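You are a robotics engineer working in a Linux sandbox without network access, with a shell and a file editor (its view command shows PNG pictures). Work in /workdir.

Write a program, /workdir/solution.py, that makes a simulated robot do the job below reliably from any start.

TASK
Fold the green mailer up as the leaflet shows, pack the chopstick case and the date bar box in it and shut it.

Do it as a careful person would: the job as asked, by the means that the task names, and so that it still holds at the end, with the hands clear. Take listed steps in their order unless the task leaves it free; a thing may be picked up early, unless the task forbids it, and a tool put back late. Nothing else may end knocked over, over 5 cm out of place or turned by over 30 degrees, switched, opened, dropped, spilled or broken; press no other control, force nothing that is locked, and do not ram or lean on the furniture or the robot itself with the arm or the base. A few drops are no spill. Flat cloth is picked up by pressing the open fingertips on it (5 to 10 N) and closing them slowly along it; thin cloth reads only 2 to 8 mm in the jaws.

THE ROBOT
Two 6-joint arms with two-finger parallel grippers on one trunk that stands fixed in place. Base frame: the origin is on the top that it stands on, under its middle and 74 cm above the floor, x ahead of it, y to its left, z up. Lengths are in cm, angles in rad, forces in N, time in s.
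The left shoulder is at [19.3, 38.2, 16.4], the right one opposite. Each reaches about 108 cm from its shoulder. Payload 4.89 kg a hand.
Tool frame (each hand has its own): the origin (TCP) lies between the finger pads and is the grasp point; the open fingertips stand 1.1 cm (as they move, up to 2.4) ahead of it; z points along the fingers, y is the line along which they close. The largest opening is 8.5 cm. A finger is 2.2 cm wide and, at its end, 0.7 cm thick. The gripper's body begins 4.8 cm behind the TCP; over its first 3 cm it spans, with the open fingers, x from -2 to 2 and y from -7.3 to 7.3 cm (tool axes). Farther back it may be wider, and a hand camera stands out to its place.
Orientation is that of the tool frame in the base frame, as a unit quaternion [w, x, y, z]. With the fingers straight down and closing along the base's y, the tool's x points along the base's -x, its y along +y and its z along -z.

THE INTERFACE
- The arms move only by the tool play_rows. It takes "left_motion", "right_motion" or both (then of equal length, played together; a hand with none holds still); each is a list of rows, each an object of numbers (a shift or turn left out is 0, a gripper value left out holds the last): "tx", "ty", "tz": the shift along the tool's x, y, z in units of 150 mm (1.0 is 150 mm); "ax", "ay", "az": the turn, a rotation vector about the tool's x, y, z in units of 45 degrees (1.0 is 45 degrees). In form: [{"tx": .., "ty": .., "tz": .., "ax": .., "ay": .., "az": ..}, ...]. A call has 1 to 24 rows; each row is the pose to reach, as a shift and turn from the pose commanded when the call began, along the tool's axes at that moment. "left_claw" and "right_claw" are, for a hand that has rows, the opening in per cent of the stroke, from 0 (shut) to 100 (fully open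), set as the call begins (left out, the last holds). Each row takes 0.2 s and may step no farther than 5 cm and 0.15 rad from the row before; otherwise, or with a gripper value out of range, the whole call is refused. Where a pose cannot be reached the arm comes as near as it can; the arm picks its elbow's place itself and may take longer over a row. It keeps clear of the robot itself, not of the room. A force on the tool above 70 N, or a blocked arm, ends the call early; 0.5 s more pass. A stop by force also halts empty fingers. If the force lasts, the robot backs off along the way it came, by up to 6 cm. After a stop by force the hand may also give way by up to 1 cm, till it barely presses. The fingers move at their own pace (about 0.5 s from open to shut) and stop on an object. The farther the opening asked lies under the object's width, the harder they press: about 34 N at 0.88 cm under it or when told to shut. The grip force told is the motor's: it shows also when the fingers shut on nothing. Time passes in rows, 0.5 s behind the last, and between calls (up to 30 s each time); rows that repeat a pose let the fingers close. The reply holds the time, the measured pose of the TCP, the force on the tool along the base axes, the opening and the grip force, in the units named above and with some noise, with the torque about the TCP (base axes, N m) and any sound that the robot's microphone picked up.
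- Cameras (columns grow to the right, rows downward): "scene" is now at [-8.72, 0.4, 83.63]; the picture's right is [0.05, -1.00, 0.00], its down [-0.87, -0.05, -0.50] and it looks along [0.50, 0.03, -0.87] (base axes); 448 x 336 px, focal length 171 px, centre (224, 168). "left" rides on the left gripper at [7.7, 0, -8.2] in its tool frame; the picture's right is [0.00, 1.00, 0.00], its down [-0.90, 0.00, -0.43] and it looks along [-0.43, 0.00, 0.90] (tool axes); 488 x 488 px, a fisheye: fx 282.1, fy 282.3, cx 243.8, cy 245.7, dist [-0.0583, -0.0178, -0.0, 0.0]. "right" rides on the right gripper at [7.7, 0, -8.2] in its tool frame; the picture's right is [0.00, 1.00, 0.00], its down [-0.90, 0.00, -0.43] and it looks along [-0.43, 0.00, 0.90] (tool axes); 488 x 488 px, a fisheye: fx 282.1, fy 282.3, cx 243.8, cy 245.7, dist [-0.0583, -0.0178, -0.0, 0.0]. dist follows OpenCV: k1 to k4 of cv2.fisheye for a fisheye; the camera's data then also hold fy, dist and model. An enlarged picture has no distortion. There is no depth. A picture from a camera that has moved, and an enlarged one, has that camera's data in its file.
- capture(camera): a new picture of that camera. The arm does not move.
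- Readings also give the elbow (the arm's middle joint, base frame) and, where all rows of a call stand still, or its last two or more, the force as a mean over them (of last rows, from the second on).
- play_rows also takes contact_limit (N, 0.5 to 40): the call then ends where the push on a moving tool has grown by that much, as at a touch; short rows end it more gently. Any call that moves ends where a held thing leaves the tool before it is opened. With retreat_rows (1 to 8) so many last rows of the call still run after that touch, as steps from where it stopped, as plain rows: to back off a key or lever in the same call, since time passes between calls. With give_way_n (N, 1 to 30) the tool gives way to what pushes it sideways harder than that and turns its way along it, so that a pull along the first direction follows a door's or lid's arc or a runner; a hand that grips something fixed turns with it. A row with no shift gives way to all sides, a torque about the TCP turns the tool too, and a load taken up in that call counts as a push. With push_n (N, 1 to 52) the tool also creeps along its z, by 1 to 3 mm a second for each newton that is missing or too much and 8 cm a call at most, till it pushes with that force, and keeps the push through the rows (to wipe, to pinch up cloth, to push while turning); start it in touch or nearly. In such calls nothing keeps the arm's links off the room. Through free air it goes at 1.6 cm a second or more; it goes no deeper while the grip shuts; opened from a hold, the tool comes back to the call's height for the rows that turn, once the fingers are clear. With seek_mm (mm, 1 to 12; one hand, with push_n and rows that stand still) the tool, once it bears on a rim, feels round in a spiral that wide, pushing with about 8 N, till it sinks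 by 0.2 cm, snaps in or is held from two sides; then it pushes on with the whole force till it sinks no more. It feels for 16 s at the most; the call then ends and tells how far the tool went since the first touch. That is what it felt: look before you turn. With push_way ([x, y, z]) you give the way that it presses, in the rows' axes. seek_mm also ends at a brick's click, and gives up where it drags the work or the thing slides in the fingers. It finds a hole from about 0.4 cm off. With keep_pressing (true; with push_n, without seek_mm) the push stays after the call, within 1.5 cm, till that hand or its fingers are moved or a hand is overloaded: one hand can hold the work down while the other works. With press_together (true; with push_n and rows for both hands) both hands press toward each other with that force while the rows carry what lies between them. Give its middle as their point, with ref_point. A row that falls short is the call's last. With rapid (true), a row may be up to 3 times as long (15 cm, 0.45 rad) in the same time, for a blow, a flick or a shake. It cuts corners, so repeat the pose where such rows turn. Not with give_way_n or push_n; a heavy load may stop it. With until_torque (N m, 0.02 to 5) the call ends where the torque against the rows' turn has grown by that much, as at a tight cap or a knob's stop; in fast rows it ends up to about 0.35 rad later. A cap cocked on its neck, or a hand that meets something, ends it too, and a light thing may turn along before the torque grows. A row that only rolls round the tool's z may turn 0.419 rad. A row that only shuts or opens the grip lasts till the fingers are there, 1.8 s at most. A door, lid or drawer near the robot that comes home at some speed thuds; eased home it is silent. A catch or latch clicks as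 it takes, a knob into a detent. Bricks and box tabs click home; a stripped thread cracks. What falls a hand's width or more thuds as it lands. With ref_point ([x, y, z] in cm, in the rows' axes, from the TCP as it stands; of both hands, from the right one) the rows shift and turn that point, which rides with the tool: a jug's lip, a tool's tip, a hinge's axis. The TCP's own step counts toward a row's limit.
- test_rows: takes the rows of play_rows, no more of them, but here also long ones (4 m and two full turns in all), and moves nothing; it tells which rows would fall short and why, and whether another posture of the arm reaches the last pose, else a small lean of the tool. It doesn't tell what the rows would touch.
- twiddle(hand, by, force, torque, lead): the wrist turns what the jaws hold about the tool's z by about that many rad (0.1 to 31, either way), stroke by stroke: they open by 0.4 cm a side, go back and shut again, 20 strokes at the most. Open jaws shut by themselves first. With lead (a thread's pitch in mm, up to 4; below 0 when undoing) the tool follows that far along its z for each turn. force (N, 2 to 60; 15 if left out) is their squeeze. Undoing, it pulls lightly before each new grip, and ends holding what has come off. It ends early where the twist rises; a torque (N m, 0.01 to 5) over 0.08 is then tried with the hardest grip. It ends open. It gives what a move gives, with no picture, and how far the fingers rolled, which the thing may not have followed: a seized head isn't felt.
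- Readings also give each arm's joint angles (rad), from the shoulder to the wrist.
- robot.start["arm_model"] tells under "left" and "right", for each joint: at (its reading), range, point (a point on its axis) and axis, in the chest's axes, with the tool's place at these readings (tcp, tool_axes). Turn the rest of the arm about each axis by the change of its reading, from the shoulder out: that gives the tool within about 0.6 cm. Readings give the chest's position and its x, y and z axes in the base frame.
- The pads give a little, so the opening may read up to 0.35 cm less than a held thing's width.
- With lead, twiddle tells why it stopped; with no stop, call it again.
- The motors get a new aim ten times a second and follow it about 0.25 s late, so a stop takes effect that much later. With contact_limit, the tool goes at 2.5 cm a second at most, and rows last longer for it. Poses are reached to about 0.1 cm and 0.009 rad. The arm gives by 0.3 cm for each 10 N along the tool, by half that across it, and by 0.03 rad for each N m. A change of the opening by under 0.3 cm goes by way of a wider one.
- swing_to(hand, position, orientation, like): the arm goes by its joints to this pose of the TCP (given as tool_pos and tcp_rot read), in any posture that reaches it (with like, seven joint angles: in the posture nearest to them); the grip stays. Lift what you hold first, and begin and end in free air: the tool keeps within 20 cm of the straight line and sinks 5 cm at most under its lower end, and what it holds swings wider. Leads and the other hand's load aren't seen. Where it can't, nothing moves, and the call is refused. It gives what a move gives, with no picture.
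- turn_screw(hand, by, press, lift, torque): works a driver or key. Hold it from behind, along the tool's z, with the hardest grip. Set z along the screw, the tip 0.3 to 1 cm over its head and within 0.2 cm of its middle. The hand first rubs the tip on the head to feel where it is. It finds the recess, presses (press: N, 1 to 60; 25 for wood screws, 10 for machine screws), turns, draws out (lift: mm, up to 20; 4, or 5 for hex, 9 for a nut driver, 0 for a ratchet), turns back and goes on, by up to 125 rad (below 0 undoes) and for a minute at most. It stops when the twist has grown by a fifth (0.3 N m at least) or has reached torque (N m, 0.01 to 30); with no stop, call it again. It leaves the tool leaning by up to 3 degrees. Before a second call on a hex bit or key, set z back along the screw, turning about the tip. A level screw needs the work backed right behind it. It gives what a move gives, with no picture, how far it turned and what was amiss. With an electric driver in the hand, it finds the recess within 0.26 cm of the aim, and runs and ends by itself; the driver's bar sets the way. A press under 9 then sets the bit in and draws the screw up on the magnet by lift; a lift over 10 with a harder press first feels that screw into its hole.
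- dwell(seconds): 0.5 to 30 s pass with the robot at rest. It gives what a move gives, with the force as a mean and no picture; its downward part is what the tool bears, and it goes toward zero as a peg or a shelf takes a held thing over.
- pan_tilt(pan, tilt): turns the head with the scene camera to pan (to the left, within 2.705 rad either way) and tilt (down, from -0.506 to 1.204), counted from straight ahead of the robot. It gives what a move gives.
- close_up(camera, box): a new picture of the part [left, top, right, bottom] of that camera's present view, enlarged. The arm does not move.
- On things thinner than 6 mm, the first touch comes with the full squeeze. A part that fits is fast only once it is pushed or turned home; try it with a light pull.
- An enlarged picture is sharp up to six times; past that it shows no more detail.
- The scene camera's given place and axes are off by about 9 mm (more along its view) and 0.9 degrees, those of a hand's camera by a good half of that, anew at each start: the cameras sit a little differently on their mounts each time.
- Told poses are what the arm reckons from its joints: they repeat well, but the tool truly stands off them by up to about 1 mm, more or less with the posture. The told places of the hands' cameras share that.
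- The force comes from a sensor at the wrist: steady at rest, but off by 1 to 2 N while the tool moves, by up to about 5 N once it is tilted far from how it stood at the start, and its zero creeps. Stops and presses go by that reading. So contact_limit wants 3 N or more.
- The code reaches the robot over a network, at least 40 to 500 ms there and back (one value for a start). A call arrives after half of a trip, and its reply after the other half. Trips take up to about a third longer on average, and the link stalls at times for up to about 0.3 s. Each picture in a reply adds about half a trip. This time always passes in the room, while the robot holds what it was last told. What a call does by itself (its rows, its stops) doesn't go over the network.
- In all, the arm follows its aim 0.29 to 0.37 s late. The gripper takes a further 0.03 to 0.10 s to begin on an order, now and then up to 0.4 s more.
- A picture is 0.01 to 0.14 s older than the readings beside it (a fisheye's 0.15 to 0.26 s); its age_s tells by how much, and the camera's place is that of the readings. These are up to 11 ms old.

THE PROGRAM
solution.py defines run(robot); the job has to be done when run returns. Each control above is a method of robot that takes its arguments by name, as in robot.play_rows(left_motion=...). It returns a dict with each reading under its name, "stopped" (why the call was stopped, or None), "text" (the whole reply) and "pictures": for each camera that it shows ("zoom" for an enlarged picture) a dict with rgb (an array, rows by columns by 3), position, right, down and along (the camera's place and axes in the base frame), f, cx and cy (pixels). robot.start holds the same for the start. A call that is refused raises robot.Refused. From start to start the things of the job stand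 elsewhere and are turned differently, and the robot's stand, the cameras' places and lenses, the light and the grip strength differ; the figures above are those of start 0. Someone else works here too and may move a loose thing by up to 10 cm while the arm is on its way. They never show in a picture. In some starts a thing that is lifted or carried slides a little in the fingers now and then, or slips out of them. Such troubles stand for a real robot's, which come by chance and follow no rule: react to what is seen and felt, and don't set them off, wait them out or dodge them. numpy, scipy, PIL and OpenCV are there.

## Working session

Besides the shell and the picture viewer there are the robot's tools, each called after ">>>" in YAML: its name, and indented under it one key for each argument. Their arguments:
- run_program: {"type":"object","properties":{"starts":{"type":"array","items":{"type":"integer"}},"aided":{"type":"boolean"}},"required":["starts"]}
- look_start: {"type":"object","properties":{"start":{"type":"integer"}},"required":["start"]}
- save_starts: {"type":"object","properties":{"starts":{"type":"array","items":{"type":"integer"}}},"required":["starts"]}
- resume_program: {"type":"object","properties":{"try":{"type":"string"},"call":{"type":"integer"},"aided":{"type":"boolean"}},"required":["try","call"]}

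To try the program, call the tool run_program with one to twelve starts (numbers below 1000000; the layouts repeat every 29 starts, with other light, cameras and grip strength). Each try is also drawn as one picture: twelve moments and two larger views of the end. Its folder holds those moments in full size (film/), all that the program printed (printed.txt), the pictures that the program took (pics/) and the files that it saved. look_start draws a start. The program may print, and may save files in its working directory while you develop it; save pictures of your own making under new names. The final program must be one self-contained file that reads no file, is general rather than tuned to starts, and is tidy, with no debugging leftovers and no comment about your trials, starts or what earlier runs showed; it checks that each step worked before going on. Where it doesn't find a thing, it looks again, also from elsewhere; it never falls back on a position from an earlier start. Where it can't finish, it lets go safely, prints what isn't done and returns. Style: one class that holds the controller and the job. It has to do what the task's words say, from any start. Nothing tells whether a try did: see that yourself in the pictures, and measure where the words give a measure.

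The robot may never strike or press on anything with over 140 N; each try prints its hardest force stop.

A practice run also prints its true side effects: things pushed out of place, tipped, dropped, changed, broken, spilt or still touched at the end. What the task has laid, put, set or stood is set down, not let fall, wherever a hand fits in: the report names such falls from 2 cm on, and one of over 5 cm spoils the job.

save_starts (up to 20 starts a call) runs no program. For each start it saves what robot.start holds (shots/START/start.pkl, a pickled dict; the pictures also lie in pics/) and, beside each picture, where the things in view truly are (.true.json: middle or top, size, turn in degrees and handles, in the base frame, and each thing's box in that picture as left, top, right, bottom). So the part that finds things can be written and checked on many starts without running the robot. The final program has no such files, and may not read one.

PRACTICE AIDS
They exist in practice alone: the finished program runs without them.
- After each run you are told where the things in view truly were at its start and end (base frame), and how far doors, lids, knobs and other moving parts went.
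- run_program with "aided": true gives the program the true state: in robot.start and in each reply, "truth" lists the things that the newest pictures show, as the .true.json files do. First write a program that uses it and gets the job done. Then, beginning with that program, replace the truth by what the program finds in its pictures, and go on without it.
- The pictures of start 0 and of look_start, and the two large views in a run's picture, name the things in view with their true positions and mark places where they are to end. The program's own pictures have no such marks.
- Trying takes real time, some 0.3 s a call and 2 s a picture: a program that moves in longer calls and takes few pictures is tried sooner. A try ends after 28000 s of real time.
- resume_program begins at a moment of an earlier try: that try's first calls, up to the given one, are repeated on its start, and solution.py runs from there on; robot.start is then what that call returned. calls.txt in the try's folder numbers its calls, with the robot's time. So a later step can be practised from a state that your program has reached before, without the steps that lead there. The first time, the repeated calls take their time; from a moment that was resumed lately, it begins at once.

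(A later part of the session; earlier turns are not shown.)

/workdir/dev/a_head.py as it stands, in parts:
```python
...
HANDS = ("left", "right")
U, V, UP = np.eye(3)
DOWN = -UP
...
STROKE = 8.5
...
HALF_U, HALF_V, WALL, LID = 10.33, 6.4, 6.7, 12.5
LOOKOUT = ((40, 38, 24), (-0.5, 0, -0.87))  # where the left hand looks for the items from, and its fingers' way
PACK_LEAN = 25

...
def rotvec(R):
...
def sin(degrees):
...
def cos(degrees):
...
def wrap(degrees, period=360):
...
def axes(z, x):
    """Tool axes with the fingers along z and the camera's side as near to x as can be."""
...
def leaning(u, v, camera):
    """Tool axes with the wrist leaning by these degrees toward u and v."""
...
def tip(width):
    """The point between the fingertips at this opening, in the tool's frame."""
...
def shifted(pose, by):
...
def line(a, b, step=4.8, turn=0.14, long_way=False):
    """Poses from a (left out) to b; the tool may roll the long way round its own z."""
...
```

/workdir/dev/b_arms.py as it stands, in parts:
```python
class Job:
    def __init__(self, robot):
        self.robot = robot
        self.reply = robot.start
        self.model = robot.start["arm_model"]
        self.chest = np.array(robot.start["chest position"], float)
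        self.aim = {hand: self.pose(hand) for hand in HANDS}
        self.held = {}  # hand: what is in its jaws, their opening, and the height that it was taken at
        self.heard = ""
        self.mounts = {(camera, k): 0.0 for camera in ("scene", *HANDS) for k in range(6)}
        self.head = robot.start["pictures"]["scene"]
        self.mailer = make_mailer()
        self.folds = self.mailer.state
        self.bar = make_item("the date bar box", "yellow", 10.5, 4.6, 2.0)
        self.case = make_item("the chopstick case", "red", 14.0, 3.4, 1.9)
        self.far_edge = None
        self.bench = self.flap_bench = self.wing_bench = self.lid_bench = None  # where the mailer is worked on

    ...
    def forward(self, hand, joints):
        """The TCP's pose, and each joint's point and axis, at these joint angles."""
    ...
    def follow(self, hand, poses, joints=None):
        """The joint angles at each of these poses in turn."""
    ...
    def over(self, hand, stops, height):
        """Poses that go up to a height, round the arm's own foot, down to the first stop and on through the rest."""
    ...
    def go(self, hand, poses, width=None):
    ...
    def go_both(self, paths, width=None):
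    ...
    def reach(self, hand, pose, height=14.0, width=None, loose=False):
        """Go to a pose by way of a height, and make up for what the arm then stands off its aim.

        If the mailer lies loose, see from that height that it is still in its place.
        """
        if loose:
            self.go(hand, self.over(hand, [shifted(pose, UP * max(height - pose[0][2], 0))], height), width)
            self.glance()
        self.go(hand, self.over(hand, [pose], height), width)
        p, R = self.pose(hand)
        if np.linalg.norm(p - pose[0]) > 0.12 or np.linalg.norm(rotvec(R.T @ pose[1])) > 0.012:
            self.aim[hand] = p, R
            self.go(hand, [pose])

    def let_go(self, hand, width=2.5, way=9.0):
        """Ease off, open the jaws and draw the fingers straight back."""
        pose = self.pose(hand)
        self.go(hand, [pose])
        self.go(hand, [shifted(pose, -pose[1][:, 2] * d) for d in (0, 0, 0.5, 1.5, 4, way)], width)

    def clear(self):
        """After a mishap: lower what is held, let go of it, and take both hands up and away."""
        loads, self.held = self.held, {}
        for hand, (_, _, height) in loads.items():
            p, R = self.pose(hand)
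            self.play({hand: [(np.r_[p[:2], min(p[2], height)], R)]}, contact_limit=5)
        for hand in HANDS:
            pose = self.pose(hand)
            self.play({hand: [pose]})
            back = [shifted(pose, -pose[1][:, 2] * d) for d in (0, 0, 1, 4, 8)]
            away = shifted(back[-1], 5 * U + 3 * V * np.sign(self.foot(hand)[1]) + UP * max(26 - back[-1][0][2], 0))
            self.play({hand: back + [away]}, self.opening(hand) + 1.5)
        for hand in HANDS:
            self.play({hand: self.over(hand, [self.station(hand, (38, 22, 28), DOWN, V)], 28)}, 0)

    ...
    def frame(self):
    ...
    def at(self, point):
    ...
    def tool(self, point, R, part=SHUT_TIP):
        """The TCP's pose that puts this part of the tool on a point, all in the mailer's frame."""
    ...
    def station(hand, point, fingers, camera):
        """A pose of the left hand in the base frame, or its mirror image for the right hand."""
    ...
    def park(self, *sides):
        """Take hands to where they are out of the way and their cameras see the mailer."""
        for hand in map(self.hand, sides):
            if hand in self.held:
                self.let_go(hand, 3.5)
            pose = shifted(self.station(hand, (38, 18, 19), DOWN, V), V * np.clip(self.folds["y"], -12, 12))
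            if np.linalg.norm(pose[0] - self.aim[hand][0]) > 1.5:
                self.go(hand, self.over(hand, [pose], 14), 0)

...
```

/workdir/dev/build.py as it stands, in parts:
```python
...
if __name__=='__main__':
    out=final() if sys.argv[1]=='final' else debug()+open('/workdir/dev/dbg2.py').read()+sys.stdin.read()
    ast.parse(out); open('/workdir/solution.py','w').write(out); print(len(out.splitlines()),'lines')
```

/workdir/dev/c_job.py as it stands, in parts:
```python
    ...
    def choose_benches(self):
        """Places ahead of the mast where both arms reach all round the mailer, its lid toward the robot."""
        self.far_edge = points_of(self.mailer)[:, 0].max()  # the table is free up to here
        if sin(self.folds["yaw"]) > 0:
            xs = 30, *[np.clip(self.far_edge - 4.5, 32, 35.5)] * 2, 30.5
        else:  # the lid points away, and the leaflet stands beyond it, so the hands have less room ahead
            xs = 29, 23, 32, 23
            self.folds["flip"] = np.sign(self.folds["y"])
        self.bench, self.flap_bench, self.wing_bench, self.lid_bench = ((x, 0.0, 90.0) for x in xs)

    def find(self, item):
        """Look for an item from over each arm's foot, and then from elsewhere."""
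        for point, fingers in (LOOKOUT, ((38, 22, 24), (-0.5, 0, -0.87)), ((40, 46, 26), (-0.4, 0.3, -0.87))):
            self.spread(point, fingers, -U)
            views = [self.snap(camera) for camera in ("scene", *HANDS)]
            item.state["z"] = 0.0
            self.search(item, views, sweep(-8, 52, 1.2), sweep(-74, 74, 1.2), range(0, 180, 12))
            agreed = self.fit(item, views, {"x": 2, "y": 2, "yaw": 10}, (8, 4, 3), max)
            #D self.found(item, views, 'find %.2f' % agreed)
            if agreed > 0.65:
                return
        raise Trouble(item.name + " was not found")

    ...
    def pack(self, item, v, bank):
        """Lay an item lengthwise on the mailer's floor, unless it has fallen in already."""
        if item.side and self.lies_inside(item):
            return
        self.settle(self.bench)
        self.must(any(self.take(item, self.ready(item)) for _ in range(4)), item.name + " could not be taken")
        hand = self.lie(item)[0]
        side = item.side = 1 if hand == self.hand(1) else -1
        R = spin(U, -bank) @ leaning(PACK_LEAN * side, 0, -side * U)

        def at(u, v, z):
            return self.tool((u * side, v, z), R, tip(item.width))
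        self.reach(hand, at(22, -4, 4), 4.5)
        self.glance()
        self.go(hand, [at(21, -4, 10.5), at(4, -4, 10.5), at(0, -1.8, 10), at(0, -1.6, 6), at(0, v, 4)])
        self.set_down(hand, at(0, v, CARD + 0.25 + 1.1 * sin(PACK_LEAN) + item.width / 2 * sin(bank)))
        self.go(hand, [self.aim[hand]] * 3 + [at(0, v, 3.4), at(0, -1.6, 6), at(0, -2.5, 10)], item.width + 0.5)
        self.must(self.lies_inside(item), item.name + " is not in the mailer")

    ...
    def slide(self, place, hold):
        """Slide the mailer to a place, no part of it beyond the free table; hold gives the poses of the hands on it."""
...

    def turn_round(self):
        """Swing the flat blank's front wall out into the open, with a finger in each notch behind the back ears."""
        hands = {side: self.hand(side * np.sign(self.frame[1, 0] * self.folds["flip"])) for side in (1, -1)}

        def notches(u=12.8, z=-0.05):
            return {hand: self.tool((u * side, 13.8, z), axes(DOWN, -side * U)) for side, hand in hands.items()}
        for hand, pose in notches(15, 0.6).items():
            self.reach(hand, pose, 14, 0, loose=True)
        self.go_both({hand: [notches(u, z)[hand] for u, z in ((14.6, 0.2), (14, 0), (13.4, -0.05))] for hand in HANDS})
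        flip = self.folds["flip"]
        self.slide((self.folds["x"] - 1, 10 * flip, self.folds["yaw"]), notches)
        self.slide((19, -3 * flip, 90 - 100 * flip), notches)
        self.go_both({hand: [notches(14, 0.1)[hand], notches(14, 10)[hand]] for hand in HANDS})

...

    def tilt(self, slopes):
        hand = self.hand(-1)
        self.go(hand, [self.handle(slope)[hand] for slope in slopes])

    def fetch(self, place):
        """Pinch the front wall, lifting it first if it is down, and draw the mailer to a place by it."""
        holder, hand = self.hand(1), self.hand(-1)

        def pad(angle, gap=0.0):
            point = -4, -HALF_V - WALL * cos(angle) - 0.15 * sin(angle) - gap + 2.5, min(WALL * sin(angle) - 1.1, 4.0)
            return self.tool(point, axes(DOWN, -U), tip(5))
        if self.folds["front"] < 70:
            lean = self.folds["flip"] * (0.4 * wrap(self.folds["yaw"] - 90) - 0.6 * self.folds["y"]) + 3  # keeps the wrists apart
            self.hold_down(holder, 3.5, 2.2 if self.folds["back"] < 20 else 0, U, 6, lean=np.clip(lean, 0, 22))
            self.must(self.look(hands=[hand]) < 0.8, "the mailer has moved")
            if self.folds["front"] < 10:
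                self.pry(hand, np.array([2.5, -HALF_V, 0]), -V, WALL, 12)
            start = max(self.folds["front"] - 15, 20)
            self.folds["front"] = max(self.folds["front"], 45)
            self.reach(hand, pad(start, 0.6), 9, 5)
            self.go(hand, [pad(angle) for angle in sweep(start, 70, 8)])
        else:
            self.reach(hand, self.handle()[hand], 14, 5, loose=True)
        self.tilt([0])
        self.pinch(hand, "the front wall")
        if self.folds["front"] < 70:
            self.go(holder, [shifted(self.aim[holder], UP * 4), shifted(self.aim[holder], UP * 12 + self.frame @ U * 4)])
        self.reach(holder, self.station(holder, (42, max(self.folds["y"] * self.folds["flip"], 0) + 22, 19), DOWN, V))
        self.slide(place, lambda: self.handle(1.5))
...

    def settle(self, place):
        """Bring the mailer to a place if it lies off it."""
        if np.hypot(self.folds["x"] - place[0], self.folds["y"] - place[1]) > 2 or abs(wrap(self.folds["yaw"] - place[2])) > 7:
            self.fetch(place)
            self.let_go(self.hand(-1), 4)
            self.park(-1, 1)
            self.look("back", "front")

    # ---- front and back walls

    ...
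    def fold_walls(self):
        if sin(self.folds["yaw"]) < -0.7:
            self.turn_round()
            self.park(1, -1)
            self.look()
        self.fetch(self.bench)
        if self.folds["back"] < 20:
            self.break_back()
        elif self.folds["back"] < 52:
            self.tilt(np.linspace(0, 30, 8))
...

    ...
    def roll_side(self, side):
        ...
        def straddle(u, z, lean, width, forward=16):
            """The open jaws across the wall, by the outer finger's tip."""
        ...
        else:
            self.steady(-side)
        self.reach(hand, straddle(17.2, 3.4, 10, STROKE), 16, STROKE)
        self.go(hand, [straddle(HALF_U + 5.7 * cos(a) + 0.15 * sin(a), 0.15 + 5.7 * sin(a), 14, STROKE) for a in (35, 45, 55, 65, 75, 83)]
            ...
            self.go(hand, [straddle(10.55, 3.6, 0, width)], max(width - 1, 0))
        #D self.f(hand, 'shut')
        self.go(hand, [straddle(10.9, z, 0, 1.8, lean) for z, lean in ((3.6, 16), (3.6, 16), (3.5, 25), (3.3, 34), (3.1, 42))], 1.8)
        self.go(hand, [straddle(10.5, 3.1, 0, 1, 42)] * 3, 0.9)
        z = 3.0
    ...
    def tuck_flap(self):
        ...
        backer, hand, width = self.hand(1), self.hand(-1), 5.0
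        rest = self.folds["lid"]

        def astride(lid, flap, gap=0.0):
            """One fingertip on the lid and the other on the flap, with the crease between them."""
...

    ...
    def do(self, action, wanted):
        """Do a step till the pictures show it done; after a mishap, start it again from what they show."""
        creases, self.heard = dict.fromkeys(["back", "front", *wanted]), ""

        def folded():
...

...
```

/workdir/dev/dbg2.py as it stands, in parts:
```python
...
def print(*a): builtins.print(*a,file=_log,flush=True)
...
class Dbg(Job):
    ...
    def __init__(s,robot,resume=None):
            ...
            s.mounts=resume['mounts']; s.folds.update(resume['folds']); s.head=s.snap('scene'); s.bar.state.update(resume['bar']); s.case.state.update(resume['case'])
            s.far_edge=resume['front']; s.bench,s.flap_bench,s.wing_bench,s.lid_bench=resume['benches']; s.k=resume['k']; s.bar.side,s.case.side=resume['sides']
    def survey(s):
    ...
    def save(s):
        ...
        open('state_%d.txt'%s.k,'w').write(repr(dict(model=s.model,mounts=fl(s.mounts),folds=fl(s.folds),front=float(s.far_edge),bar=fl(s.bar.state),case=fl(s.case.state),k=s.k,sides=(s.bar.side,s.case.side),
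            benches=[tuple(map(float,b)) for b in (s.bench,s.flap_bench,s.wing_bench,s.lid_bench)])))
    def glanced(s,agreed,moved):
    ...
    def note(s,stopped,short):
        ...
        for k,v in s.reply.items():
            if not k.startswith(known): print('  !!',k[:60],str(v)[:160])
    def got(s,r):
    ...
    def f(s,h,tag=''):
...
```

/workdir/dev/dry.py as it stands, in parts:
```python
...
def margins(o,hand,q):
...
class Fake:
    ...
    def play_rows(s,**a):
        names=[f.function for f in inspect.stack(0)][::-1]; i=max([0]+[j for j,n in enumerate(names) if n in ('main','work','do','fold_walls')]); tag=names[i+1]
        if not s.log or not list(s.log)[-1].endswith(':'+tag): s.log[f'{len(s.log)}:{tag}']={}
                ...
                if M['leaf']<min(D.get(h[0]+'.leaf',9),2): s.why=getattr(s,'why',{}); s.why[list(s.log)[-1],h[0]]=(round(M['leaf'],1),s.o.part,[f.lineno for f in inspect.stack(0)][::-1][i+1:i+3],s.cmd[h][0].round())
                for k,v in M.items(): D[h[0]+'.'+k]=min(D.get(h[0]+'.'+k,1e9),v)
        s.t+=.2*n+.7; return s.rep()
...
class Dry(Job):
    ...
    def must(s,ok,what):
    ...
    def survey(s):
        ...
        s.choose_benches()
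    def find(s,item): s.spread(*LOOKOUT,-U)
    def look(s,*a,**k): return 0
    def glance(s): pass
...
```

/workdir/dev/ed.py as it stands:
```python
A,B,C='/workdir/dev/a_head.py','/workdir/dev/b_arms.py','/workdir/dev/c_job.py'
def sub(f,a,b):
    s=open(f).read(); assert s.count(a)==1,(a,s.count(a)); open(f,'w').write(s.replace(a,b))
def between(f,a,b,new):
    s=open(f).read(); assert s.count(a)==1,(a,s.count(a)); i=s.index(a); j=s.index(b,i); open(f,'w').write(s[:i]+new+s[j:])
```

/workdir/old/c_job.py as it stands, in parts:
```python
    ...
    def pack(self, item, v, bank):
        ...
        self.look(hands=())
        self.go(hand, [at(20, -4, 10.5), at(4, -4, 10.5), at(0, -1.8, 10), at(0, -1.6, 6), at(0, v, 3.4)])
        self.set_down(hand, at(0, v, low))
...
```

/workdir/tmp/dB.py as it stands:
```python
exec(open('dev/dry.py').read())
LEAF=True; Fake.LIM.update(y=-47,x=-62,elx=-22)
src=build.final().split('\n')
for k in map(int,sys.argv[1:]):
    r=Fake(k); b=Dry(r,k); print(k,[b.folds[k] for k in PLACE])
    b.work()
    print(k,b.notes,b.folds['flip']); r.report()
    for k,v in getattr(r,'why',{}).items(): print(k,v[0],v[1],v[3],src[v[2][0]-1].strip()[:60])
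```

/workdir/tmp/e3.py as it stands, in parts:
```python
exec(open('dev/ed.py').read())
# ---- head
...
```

```bash
cd /workdir && python3 - <<'EOF'
exec(open('dev/ed.py').read())
# gentler last descent, and no pushing on against something
between(B,'''        if loose:
            self.go(hand, self.over(hand, [shifted(pose, UP * max(height''','''    def let_go(''','''        if loose:
            self.go(hand, self.over(hand, [shifted(pose, UP * max(height - pose[0][2], 0))], height), width)
            self.glance()
        near = shifted(pose, UP * np.clip(min(height, 10.5) - pose[0][2], 0, None))
        self.go(hand, self.over(hand, [near], height) + line(near, pose, 1.3), width)
        p, R = self.pose(hand)
        self.must(np.linalg.norm(p - pose[0]) < 0.8, "the %s hand has met something" % hand)
        if np.linalg.norm(p - pose[0]) > 0.12 or np.linalg.norm(rotvec(R.T @ pose[1])) > 0.012:
            self.aim[hand] = p, R
            self.go(hand, [pose])

''')
sub(B,'''            back = [shifted(pose, -pose[1][:, 2] * d) for d in (0, 0, 1, 4, 8)]
''','''            back = [shifted(pose, -pose[1][:, 2] * d * (pose[0][2] < 23)) for d in (0, 0, 1, 4, 7)]
''')
sub(B,"self.station(hand, (38, 18, 19), DOWN, V)","self.station(hand, (self.bench[0] + 8, 18, 19), DOWN, V)")
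sub(C,'''            xs = 30, *[np.clip(self.far_edge - 4.5, 32, 35.5)] * 2, 30.5
''','''            xs = np.clip(self.far_edge - np.array([9, 4.5, 4.5, 8.5, 8.5]), [30, 32, 32, 30.5, 30.5], [34, 36, 36, 36, 36])
''')
sub(C,"xs = 29, 23, 32, 23","xs = 28.5, 22, 31, 17.5, 28.5")
sub(C,"self.bench, self.flap_bench, self.wing_bench, self.lid_bench = (","self.bench, self.flap_bench, self.wing_bench, self.lid_bench, self.last_bench = (")
sub(B,"self.bench = self.flap_bench = self.wing_bench = self.lid_bench = None  # where the mailer is worked on","self.bench = self.flap_bench = self.wing_bench = self.lid_bench = self.last_bench = None\n        self.handle_camera = -U")
sub(C,"self.reach(hand, at(22, -4, 4), 4.5)","beside = at(20, -4, 4)\n        self.reach(hand, shifted(beside, U * max(34 - beside[0][0], 0)), 4.5)")
sub(C,"[at(21, -4, 10.5), at(4, -4, 10.5)","[at(20, -4, 10.5), at(4, -4, 10.5)")
sub(A,'''LOOKOUT = ((40, 38, 24), (-0.5, 0, -0.87))  # where the left hand looks for the items from, and its fingers' way
''','''LOOKOUTS = (((40, 35, 24), (-0.5, 0.12, -0.87)),  # where the left hand looks for the items from, and its fingers' way
            ((38, 22, 24), (-0.5, 0, -0.87)),
            ((40, 38, 26), (-0.4, 0.45, -0.8)))
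''')
sub(C,"for point, fingers in (LOOKOUT, ((38, 22, 24), (-0.5, 0, -0.87)), ((40, 46, 26), (-0.4, 0.3, -0.87))):","for point, fingers in LOOKOUTS:")
sub('/workdir/dev/dry.py',"*LOOKOUT,","*LOOKOUTS[0],")
sub(C,"self.reach(hand, straddle(17.2, 3.4, 10, STROKE), 16, STROKE)","self.reach(hand, straddle(17.2 if self.folds[\"top\", side] < 20 else 15.7, 3.4, 10, STROKE), 16, STROKE)")
sub(C,"        #D self.f(hand, 'shut')\n","        #D self.f(hand, 'shut')\n        self.folds[\"top\", side] = 30\n")
between(C,"    def turn_round(self):","    def tilt(self",'''    def haul(self, places, point, lean=0.0):
        """Take the mailer between the shut fingers, one hand's at a point and the other's opposite, and slide it."""
        hands = {side: HANDS[int(side * self.frame[1, 0] < 0)] for side in (1, -1)}

        def fingers(gap=0.0, height=0.0):
            return {hand: self.tool(np.add(point, (gap, 0, height)) * [side, 1, 1], leaning(side * lean, 0, side * U))
                    for side, hand in hands.items()}

        def both(*stops):
            self.go_both({hand: [fingers(*stop)[hand] for stop in stops] for hand in HANDS})
        for hand, pose in fingers(2, 0.6).items():
            self.reach(hand, pose, 14 + lean / 4, 0, loose=True)
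        both((1.8, 0.25), (1.4, 0.05), (0.9, 0), (0.4, 0), (0, 0))
        for place in places:
            self.slide(place, fingers)
        both((1, 0), (1.5, 1), (1.5 + lean / 4, 10))
        self.park(1, -1)
        self.look()

    def turn_round(self):
        """Swing the flat blank's front wall out from under the mast: by the flap, then by the notches behind the back ears."""
        flip = self.folds["flip"]
        self.haul([(self.folds["x"] - 1, 4 * flip, self.folds["yaw"])], (9.65, 26.6, -0.05))
        self.haul([(19, -3 * flip, 90 - 100 * flip)], (12.8, 13.8, -0.05))

    def handle(self, slope=0.0):
        """The pinch on the upright front wall, with the base sloping up from the back crease."""
        point = -4, HALF_V * (1 - 2 * cos(slope)), 4 + 2 * HALF_V * sin(slope)
        return {self.hand(-1): self.tool(point, axes(DOWN, self.handle_camera))}

''')
sub(C,'''        holder, hand = self.hand(1), self.hand(-1)

        def pad(angle, gap=0.0):''','''        holder, hand = self.hand(1), self.hand(-1)
        self.handle_camera = U if self.frame[0, 0] > 0.85 else -U  # away from the mast

        def pad(angle, gap=0.0):''')
sub(C,"return self.tool(point, axes(DOWN, -U), tip(5))","return self.tool(point, axes(DOWN, self.handle_camera), tip(5))")
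sub(C,'''            self.turn_round()
            self.park(1, -1)
            self.look()
        self.fetch(self.bench)
''','''            self.turn_round()
        if self.frame[0, 0] > 0.85:
            self.settle(self.bench)
        self.fetch(self.bench)
''')
sub(C,'''        """Bring the mailer to a place if it lies off it."""
        if np.hypot(self.folds["x"] - place[0], self.folds["y"] - place[1]) > 2 or abs(wrap(self.folds["yaw"] - place[2])) > 7:
            self.fetch(place)
''','''        """Bring the mailer to a place if it lies off it."""
        if np.hypot(self.folds["x"] - place[0], self.folds["y"] - place[1]) < 2 and abs(wrap(self.folds["yaw"] - place[2])) < 7:
            return
        if self.folds["lid"] > 20:
            self.haul([place], (11.2, 0, 2.5), 25)
        else:
            self.fetch(place)
''')
sub(C,'''        rest = self.folds["lid"]

        def astride''','''        self.settle(self.last_bench)
        rest = self.folds["lid"]

        def astride''')
sub(C,'''        creases, self.heard = dict.fromkeys(["back", "front", *wanted]), ""
''','''        creases, self.heard = list(dict.fromkeys(["back", "front", *wanted])), ""
''')
sub(C,'''                self.park(1, -1)
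                self.look(*creases)
                if folded():''','''                self.park(1, -1)
                left_at = dict(self.folds)
                self.look(*creases)
                for crease in creases:  # card only springs back
                    self.folds[crease] = min(self.folds[crease], left_at[crease] + 4)
                if folded():''')
D='/workdir/dev/dbg2.py'
sub(D,"s.wing_bench,s.lid_bench=resume","s.wing_bench,s.lid_bench,s.last_bench=resume")
sub(D,"s.wing_bench,s.lid_bench)]","s.wing_bench,s.lid_bench,s.last_bench)]")
sub(D,"if not k.startswith(known):","if not k.startswith(known+('stops so far','hardest press')):")
Y='/workdir/dev/dry.py'
sub(Y,"'do','fold_walls')","'do','fold_walls','turn_round')")
sub(Y,"                for k,v in M.items(): D[h","                if M['y']<min(D.get(h[0]+'.y',0),-47) and LEAF and h=='left': s.why=getattr(s,'why',{}); s.why[list(s.log)[-1],'y']=(round(M['y'],1),s.X[h][s.X[h][:,1].argmax()].round(),[f.lineno for f in inspect.stack(0)][::-1][i+1:i+3],s.cmd[h][0].round())\n                for k,v in M.items(): D[h")
EOF
sed -i 's/Fake.LIM.update(y=-47,x=-62,elx=-22)/Fake.LIM.update(y=-70,x=-62,elx=-40)/' tmp/dB.py; python3 tmp/dB.py 15 | sed -e 's/array//g' -e 's/  */ /g'
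```

```text
15 [10.0, -17.4, -99.0]
15 [('y', ([ 20., -44.]), 'shove', ([ 17., -51.]), 'room 5.6'), ('y', ([ 17., -51.]), 'shove', ([ 21., -41.]), 'room 1.5'), ('y', ([ 21., -41., 68.]), (40, 1)), -46, ('r', ([ 24., 13., -168.]), (25, 0)), 35] -1.0
 0:survey r.y -88.7
 1:clear_bench r.m 0.7
 3:haul l.other 7.4 l.wrist 7.4 r.m -1.0 r.other 6.7 r.wrist 6.7
 4:settle r.other 6.0 r.wrist 7.2 l.m 1.0 l.q6 -58.5 l.other 5.9 l.wrist 5.9
 7:fold_back l.leaf 1.9
 8:fold_front l.leaf 1.8
 10:tuck_ears r.leaf 1.4 r.m 0.3
 12:tuck_ears l.leaf 1.4 l.m 0.3
 28:fold_wings r.leaf -0.7 l.leaf -0.7
 29:park r.leaf -0.0 l.leaf -0.0
 30:tuck_flap r.m -4.5 l.m -4.5
 t 844
('0:survey', 'y') -50.0 [-8. 50. 56.] [26. 14. 22.] return axes([-sin(u) / cos(u), -sin(v) / cos(v), -1], camera
('1:clear_bench', 'y') -47.7 [28. 48. 32.] [30. 35. 6.] self.ready(item, True)
('4:settle', 'y') -55.0 [-14. 55. 51.] [17. 18. 14.] self.fetch(place)
('7:fold_back', 'l') 1.9 (-8, ([50., 2., 11.])) [43. 4. 6.] self.tilt(np.linspace(30, 0, 8))
('8:fold_front', 'l') 1.8 (-10, ([43., 6., 2.])) [42. 6. 4.] self.reach(hand, front(22), 11, 0)
('10:tuck_ears', 'r') 1.4 (-6, ([ 48., -13., 7.])) [ 39. -15. 4.] self.tuck_ear(side, end)
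('12:tuck_ears', 'l') 1.4 (-8, ([48., 13., 7.])) [39. 15. 4.] self.tuck_ear(side, end)
('24:pack', 'y') -47.7 [28. 48. 32.] [30. 35. 6.] self.must(any(self.take(item, self.ready(item)) for _ in ran
('26:fold_flap', 'y') -52.8 [-3. 53. 56.] [18. 6. 29.] self.reach(hand, pinch(start, 7.5), 29, 5)
('28:fold_wings', 'l') -0.7 (24, ([52., 11., 20.])) [26. 12. 13.] self.go_both({self.hand(side): [shifted(self.aim[self.hand(s
('28:fold_wings', 'r') -0.7 (24, ([ 52., -11., 20.])) [ 26. -12. 13.] self.go_both({self.hand(side): [shifted(self.aim[self.hand(s
('29:park', 'r') -0.0 (24, ([ 52., -15., 21.])) [ 26. -16. 14.] self.go(hand, self.over(hand, [pose], 14), 0)
('29:park', 'l') -0.0 (24, ([52., 15., 21.])) [26. 16. 14.] self.go(hand, self.over(hand, [pose], 14), 0)
('30:tuck_flap', 'y') -51.1 [-26. 51. 43.] [18. 14. 20.] self.settle(self.last_bench)
```

```bash
cd /workdir && cat > tmp/p2.py <<'EOF'
exec(open('dev/dry.py').read())
LEAF=True
def ev(b,poses,tag=''):
    X={};out=[]
    for h,pose in poses.items():
        q=b.follow(h,b.over(h,[pose],16))[-1]; M,X[h]=margins(b,h,q); pts=b.forward(h,q)[2]
        out.append('%s(%3.0f,%3.0f) m%5.1f mast%3.0f leaf%4.1f q6%4.0f ely%3.0f'%(h[0],*pose[0][:2],M['m'],M['mast'],min(M['leaf'],9.9),np.degrees(q[6]),-M['y']))
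    d=np.linalg.norm(X['left'][:,None]-X['right'][None],axis=2).min() if len(X)>1 else 99
    print(tag,' | '.join(out),'other %.1f'%d)
def job(k):
    r=Fake(k); b=Dry(r,k); b.survey(); b.park(1,-1); return b
def fingers(b,point,lean=(0,0),cam=None):
    hands={side:HANDS[int(side*b.frame[1,0]<0)] for side in (1,-1)}
    return {h:b.tool(np.multiply(point,[side,1,1]),leaning(side*lean[0],lean[1],side*U if cam is None else cam(side))) for side,h in sorted(hands.items(),key=lambda x:x[1])}
if __name__=='__main__' and len(sys.argv)<2:
  for k in (15,23,25):
    b=job(k); f=b.folds['flip']; x0=b.folds['x']; print(k)
    ev(b,fingers(b,(11.6,26.6,0)),'flap0')
    b.folds.update(x=x0-1,y=4*f); ev(b,fingers(b,(9.65,26.6,0)),'flap1'); ev(b,fingers(b,(14.8,13.8,0)),'notch')
    if k==15:
      for yaw in (230,210,190,175):
        for x,y in ((19,3),(19,-3)):
          b.folds.update(x=x,y=y,yaw=yaw); ev(b,fingers(b,(12.8,13.8,0)),'%d %d %d'%(x,y,yaw))
      b.folds.update(x=18,y=0,yaw=90)
      for lean in ((25,0),(20,-25),(20,-35),(15,-40)): ev(b,fingers(b,(13.2,0,2.5),lean),str(lean))
EOF
python3 tmp/p2.py
```

```text
15
flap0 l( 38,-10) m 24.0 mast 29 leaf 3.7 q6 -53 ely 26 | r( 34,-33) m  3.8 mast 38 leaf 6.6 q6 -90 ely 46 other 23.2
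flap1 l( 37,  1) m 19.5 mast 28 leaf 4.7 q6 -61 ely 33 | r( 34,-18) m  9.6 mast 31 leaf 7.2 q6 -61 ely 41 other 19.3
notch l( 25,  8) m 11.0 mast 23 leaf 9.9 q6 -59 ely 39 | r( 20,-21) m  0.2 mast 27 leaf 9.9 q6 -57 ely 47 other 29.6
19 3 230 l( 38,  4) m 18.7 mast 30 leaf 3.9 q6 -96 ely 34 | r( 21,-16) m  4.3 mast 25 leaf 9.9 q6 -16 ely 44 other 25.5
19 -3 230 l( 38, -2) m 21.3 mast 29 leaf 3.9 q6 -90 ely 31 | r( 21,-22) m  0.1 mast 28 leaf 9.9 q6 -29 ely 46 other 25.6
19 3 210 l( 37, -3) m 21.2 mast 28 leaf 3.2 q6-109 ely 31 | r( 15,-15) m  2.2 mast 21 leaf 9.9 q6  13 ely 48 other 24.2
19 -3 210 l( 37, -9) m 23.4 mast 28 leaf 3.2 q6-105 ely 27 | r( 15,-21) m -2.6 mast 26 leaf 9.9 q6   0 ely 52 other 24.8
19 3 190 l( 34, -8) m 22.7 mast 26 leaf 5.1 q6-122 ely 28 | r(  9,-13) m  3.3 mast 14 leaf 9.9 q6  47 ely 47 other 21.6
19 -3 190 l( 34,-14) m 24.4 mast 27 leaf 5.1 q6-119 ely 24 | r(  9,-19) m -1.9 mast 20 leaf 9.9 q6  38 ely 55 other 22.5
19 3 175 l(  5,-10) m 19.9 mast  3 leaf 9.9 q6  71 ely 28 | r( 31,-12) m 11.2 mast 27 leaf 8.0 q6-144 ely 39 other 17.1
19 -3 175 l(  5,-16) m 22.8 mast  4 leaf 9.9 q6  73 ely 24 | r( 31,-18) m  7.6 mast 29 leaf 8.0 q6-153 ely 42 other 15.5
(25, 0) l( 18, 14) m -4.5 mast 23 leaf 9.9 q6 -72 ely 47 | r( 18,-14) m -4.6 mast 23 leaf 9.9 q6 -72 ely 47 other 28.4
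(20, -25) l( 19, 14) m  5.8 mast 24 leaf 9.9 q6 -74 ely 44 | r( 19,-14) m  5.7 mast 24 leaf 9.9 q6 -74 ely 43 other 27.9
(20, -35) l( 19, 14) m  9.0 mast 24 leaf 9.9 q6 -76 ely 42 | r( 19,-14) m  9.0 mast 24 leaf 9.9 q6 -76 ely 42 other 27.8
(15, -40) l( 20, 14) m 11.7 mast 24 leaf 9.9 q6 -75 ely 41 | r( 20,-14) m 11.7 mast 24 leaf 9.9 q6 -75 ely 41 other 27.4
23
flap0 l( 39,-14) m 24.7 mast 31 leaf 3.0 q6 -47 ely 24 | r( 37,-37) m  5.4 mast 40 leaf 4.4 q6-101 ely 48 other 22.8
flap1 l( 38,  4) m 18.8 mast 30 leaf 4.0 q6 -59 ely 34 | r( 36,-15) m 12.4 mast 32 leaf 5.1 q6 -64 ely 39 other 19.3
notch l( 25, 10) m 10.2 mast 23 leaf 9.9 q6 -56 ely 40 | r( 23,-20) m  2.4 mast 27 leaf 9.9 q6 -62 ely 45 other 29.6
25
flap0 l( 40, 25) m 10.6 mast 38 leaf 1.9 q6 -94 ely 41 | r( 37,  2) m 21.0 mast 28 leaf 4.9 q6 -40 ely 31 other 23.2
flap1 l( 39,  9) m 16.6 mast 32 leaf 3.0 q6 -71 ely 37 | r( 36,-10) m 15.0 mast 30 leaf 5.5 q6 -51 ely 37 other 19.3
notch l( 27, 16) m  6.5 mast 27 leaf 9.9 q6 -72 ely 42 | r( 22,-13) m  6.9 mast 24 leaf 9.9 q6 -44 ely 42 other 29.6
```

```bash
cd /workdir; ls; ls dev tmp | head -120; wc -l dev/a_head.py dev/b_arms.py dev/c_job.py
```

```text
dev
old
pics
runs
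shots
solution.py
start0
tmp
dev:
a_head.py
b_arms.py
brief.sh
build.py
c_job.py
col.py
core.py
dbg.py
dbg2.py
dry.py
ear.py
ed.py
eyes.py
last.sh
lib0.py
mk.sh
show.py
steps.py
vis.py

tmp:
c1.py
c2.py
cal.pkl
d1.py
d2.py
d3.py
d4.py
d5.py
d6.py
d7.py
d8.py
d9.py
dB.py
dall.sh
e1.py
e10.py
e11.py
e12.py
e2.py
e3.py
e4.py
e5.py
e6.py
e7.py
e8.py
e9.py
f1.py
full.txt
g.png
items.txt
l1.py
l2.py
m.png
m1.png
mont.py
o1.txt
o2.txt
p1.py
p2.py
reachD.pkl
s1.py
s2.py
s3.py
s4.py
sh1.py
sh2.py
v1.py
v2.py
v3.py
  243 dev/a_head.py
  372 dev/b_arms.py
  715 dev/c_job.py
 1330 total
```

```bash
cd /workdir; cat dev/a_head.py
```

```text
"""Fold the green mailer, pack the chopstick case and the date bar box in it, and shut it.

Lengths are in cm. The mailer's own frame has u along its length, v toward its lid and z up from the table;
a side is +1 or -1 along u. That frame may be flipped along u, which mirrors the whole job and swaps the hands.
Creases are named by the panel that they carry, and their angles are in degrees.
"""
from functools import partial
from types import SimpleNamespace

import cv2
import numpy as np
from scipy.ndimage import map_coordinates
from scipy.optimize import least_squares
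from scipy.spatial.transform import Rotation

HANDS = ("left", "right")
U, V, UP = np.eye(3)
DOWN = -UP
PLACE = ("x", "y", "yaw")

STROKE = 8.5
SHUT_TIP = (0.0, 0.0, 2.4)
GIVE = 0.035  # cm that the arm yields for each newton
CLEAR_OF_FOOT = 34.0  # a hand in transit keeps so far from its arm's foot
ELBOW_BACK = -21.0  # the elbows stay ahead of this, clear of the wall behind
SIDE_ROOM = 60.0  # and the wrists within this to either side
ROLL_RANGE = 2.92

CARD = 0.3
HALF_U, HALF_V, WALL, LID = 10.33, 6.4, 6.7, 12.5
LOOKOUTS = (((40, 35, 24), (-0.5, 0.12, -0.87)),  # where the left hand looks for the items from, and its fingers' way
            ((38, 22, 24), (-0.5, 0, -0.87)),
            ((40, 38, 26), (-0.4, 0.45, -0.8)))
PACK_LEAN = 25

Trouble = RuntimeError


# ---- geometry

def unit(v):
    v = np.asarray(v, float)
    return v / np.linalg.norm(v)


def spin(axis, degrees):
    return cv2.Rodrigues(unit(axis) * np.radians(degrees))[0]


def rotvec(R):
    return Rotation.from_matrix(R).as_rotvec()


def sin(degrees):
    return np.sin(np.radians(degrees))


def cos(degrees):
    return np.cos(np.radians(degrees))


def wrap(degrees, period=360):
    return (degrees + period / 2) % period - period / 2


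def sweep(a, b, step):
    return np.linspace(a, b, int(np.ceil(abs(b - a) / step)) + 1)


def axes(z, x):
    """Tool axes with the fingers along z and the camera's side as near to x as can be."""
    z = unit(z)
    x = unit(np.asarray(x, float) - z * np.dot(x, z))
    return np.column_stack([x, np.cross(z, x), z])


def leaning(u, v, camera):
    """Tool axes with the wrist leaning by these degrees toward u and v."""
    return axes([-sin(u) / cos(u), -sin(v) / cos(v), -1], camera)


def tip(width):
    """The point between the fingertips at this opening, in the tool's frame."""
    return np.array([0, 0, 1.1 + 0.94 * (np.sqrt(5.706 ** 2 - (width / 2 - 0.51) ** 2) - 4.3)])


def shifted(pose, by):
    return pose[0] + by, pose[1]


def line(a, b, step=4.8, turn=0.14, long_way=False):
    """Poses from a (left out) to b; the tool may roll the long way round its own z."""
    tilt = np.cross(a[1][:, 2], b[1][:, 2])
    size = np.arctan2(np.linalg.norm(tilt), a[1][:, 2] @ b[1][:, 2])
    tilt = tilt / (np.linalg.norm(tilt) + 1e-12) * size
    rest = (cv2.Rodrigues(tilt)[0] @ a[1]).T @ b[1]
    roll = np.arctan2(rest[1, 0], rest[0, 0])
    if long_way:
        roll -= 2 * np.pi * np.sign(roll)
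    n = int(max(1, np.ceil(max(np.linalg.norm(b[0] - a[0]) / step, np.hypot(size, roll) / turn) - 1e-6)))
    return [(a[0] + (b[0] - a[0]) * t, cv2.Rodrigues(tilt * t)[0] @ a[1] @ cv2.Rodrigues(UP * roll * t)[0])
            for t in np.arange(1, n + 1) / n]


# ---- the things: hinged plates of one colour

def mirrored(half):
    return half + [(-u, v) for u, v in half[::-1]]


def make_thing(name, colour, thickness, panels, **more):
    """panels: name -> (parent, a point of its crease, the crease's axis, its outline when flat), parents first."""
    rims = {}
    for key, (_, _, _, outline) in panels.items():
        corners = np.array(outline, float)
        rims[key] = np.vstack([np.linspace(a, b, int(np.linalg.norm(b - a) / 0.8) + 2)[:-1]
                               for a, b in zip(corners, np.roll(corners, -1, 0))])
    state = {**dict.fromkeys([*PLACE, "z", *panels], 0.0), "flip": 1.0}
    return SimpleNamespace(name=name, colour=colour, thickness=thickness, panels=panels, rims=rims, state=state, **more)


def make_item(name, colour, length, width, height):
    body = None, (0, 0), U, mirrored([(length / 2, -width / 2), (length / 2, width / 2)])
    return make_thing(name, colour, height, {"body": body}, length=length, width=width, side=0)


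def make_mailer():
    panels = {
        "base": (None, (0, 0), U, mirrored([(10.33, -6.4), (10.33, 6.4)])),
        "front": ("base", (0, -6.4), -U, mirrored([(0.01, -12.1), (0.8, -12.45), (1.1, -13.1), (10, -13.1), (10, -6.4)])),
        "back": ("base", (0, 6.4), U, mirrored([(10, 6.4), (10, 13.1)])),
        "lid": ("back", (0, 13.1), U, mirrored([(9.2, 13.1), (9.2, 25.6)])),
        "flap": ("lid", (0, 25.6), U, mirrored([(8.7, 25.6), (8.7, 29.8), (8.1, 31.1), (6.7, 31.7)]))}
    ear = [(10, 6.75), (15.95, 6.75), (15.95, 11.4), (13.5, 12.7), (10, 12.95)]
    wing = [(9.2, 13.35), (11.2, 14.25), (12.6, 15.45), (13.9, 17.1), (14.9, 18.8), (14.9, 23), (9.2, 25)]
    for side in (1, -1):
        for name, parent, outline in (
                ("front ear", "front", [(u, -v) for u, v in ear]),
                ("back ear", "back", ear),
                ("wing", "lid", wing),
                ("outer", "base", [(10.33, -6.55), (17.03, -6.55), (17.03, 6.55), (10.33, 6.55)]),
                ("top", ("outer", side), [(17.03, -6.1), (17.72, -6.1), (17.72, 6.1), (17.03, 6.1)]),
                ("inner", ("top", side), [(17.72, -6.1), (24.27, -5.85), (24.27, 5.85), (17.72, 6.1)])):
            panels[name, side] = parent, (outline[0][0] * side, 0), -V * side, [(u * side, v) for u, v in outline]
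    return make_thing("the mailer", "green", CARD, panels)


def frame_of(state):
    return spin(UP, state["yaw"]) * [state["flip"], 1, 1]


def plates(thing, state, marks=None):
    """Each plate's rim (or other marks on it), on its lower and on its upper face, in the base frame."""
    frames, faces = {None: (frame_of(state), np.array([state["x"], state["y"], state["z"]]))}, []
    for name, (parent, crease, axis, _) in thing.panels.items():
        (R, t), turn = frames[parent], spin(axis, state[name])
        crease = np.array([*crease, thing.thickness / 2])
        R, t = frames[name] = R @ turn, t + R @ (crease - turn @ crease)
        lower = (marks or thing.rims)[name] @ R[:, :2].T + t
        faces.append(np.array([lower, lower + R[:, 2] * thing.thickness]))
    return faces


def points_of(thing):
    return np.hstack(plates(thing, thing.state))[1]


# ---- pictures

def project(view, points, mounts):
    """Pixels of points; mounts tells how far each camera is shifted and turned from its told place."""
    fix = np.array([mounts[view["camera"], k] for k in range(6)])
    seen = (points - view["position"]) @ np.array([view["right"], view["down"], view["along"]]).T
    x, y, z = np.moveaxis((seen - fix[:3]) @ cv2.Rodrigues(np.radians(fix[3:]))[0], -1, 0)
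    if view.get("model") == "fisheye":
        radius = np.hypot(x, y) + 1e-9
        angle = np.minimum(np.arctan2(radius, z), 1.4)
        scale = angle * np.polyval([*view["dist"][::-1], 1], angle ** 2) / radius
    else:
        scale = 1 / np.maximum(z, 1.0)
    return np.stack([view["f"] * x * scale + view["cx"], view.get("fy", view["f"]) * y * scale + view["cy"]], -1) - 0.5


def shades(view, colour):
    """How much each pixel has of a thing's colour, and of the ground behind that thing, from 0 to 1."""
    if "shades" not in view:
        r, g, b = np.moveaxis(cv2.GaussianBlur(np.float32(view["rgb"]), (0, 0), 0.7), -1, 0)
        cool, warm = (g - r) / (g + r + 12), (g - b) / (g + b + 12)
        light = np.percentile(g, 85)
        view["shades"] = {name: np.float32(np.clip(value, 0, 1)) for name, value in (
            ("green", (cool + 0.01) / 0.11 * (warm > 0.01) * (g > 0.05 * light)),
            ("red", (-cool - 0.17) / 0.14 * (warm < 0.3)),
            ("yellow", (warm - 0.24) / 0.11 * (cool > -0.22) * (cool < 0.03)),
            ("wood", (cool < -0.025) & (cool > -0.2) & (warm > 0.04) & (warm < 0.3) & (g > 0.3 * light)))}
    own, wood, green = (view["shades"][name] for name in (colour, "wood", "green"))
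    return own, wood if colour == "green" else np.maximum(wood, green)


def pick(image, pixels):
    return map_coordinates(image, [pixels[..., 1], pixels[..., 0]], order=1)


def silhouette(view, outlines, fine=1):
    """The mask of plates whose rims lie at these pixels, so many times finer than the picture."""
    mask = np.zeros(np.array(view["rgb"].shape[:2]) * fine, np.uint8)
    for pixels in outlines:
        lower, upper = np.int32((np.clip(pixels, -3000, 3000) * fine + (fine - 1) / 2) * 16)
        for polygon in (lower, upper, *np.stack([lower, upper, np.roll(upper, 1, 0), np.roll(lower, 1, 0)], 1)):
            cv2.fillPoly(mask, [polygon], 1, shift=4)
    return mask


def outline_marks(view, faces, mounts):
    """The rim points that lie on the thing's outline in a picture: their numbers, pixels and outward ways."""
    outlines = [project(view, face, mounts) for face in faces]
    mask, normals = silhouette(view, outlines, 3), []
    for pixels in outlines:
        ahead = np.roll(pixels, -1, 1) - pixels
        ahead /= np.linalg.norm(ahead, axis=2, keepdims=True) + 1e-9
        straight = (ahead * np.roll(ahead, 1, 1)).sum(2, keepdims=True) > 0.95
        normals.append(ahead[..., ::-1] * [1, -1] * straight)
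    spots, normals = np.hstack(outlines).reshape(-1, 2), np.hstack(normals).reshape(-1, 2)
    free = [np.all([pick(mask, 3 * (spots + way * d * normals) + 1) == 0 for d in (0.9, 2.5, 4)], 0) for way in (1, -1)]
    inside = np.all((spots > 4) & (spots < np.array(view["rgb"].shape[1::-1]) - 5), 1)
    which = np.flatnonzero((free[0] != free[1]) & inside)
    return which, spots[which], (normals * np.where(free[0], 1, -1)[:, None])[which]


def find_edges(view, colour, spots, normals, reach):
    """Along each normal: whether the colour gives way to the ground, where, and whether the picture denies it."""
    steps = np.arange(-reach - 3, reach + 4)
    own, ground = (pick(image, spots[:, None] + steps[:, None] * normals[:, None]) for image in shades(view, colour))
    drop = np.minimum(own[:, 1:-5] - own[:, 5:-1], np.maximum(ground[:, 5:-1], ground[:, 6:]))
    drop *= (own[:, 2:-4] >= 0.5) & (own[:, 3:-3] < 0.5)
    best = np.argmax(np.minimum(drop, 0.6) - 0.2 * abs(steps[3:-3]) / reach, 1)
    rows = np.arange(len(spots))
    inner, outer = own[rows, best + 2], own[rows, best + 3]
    offsets = steps[best + 2] + (inner - 0.5) / np.maximum(inner - outer, 1e-3)
    found = drop[rows, best] > 0.5
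    denied = ~found & ((own.min(1) > 0.5) | (ground.min(1) > 0.5))
    return found, spots + offsets[:, None] * normals, denied
```

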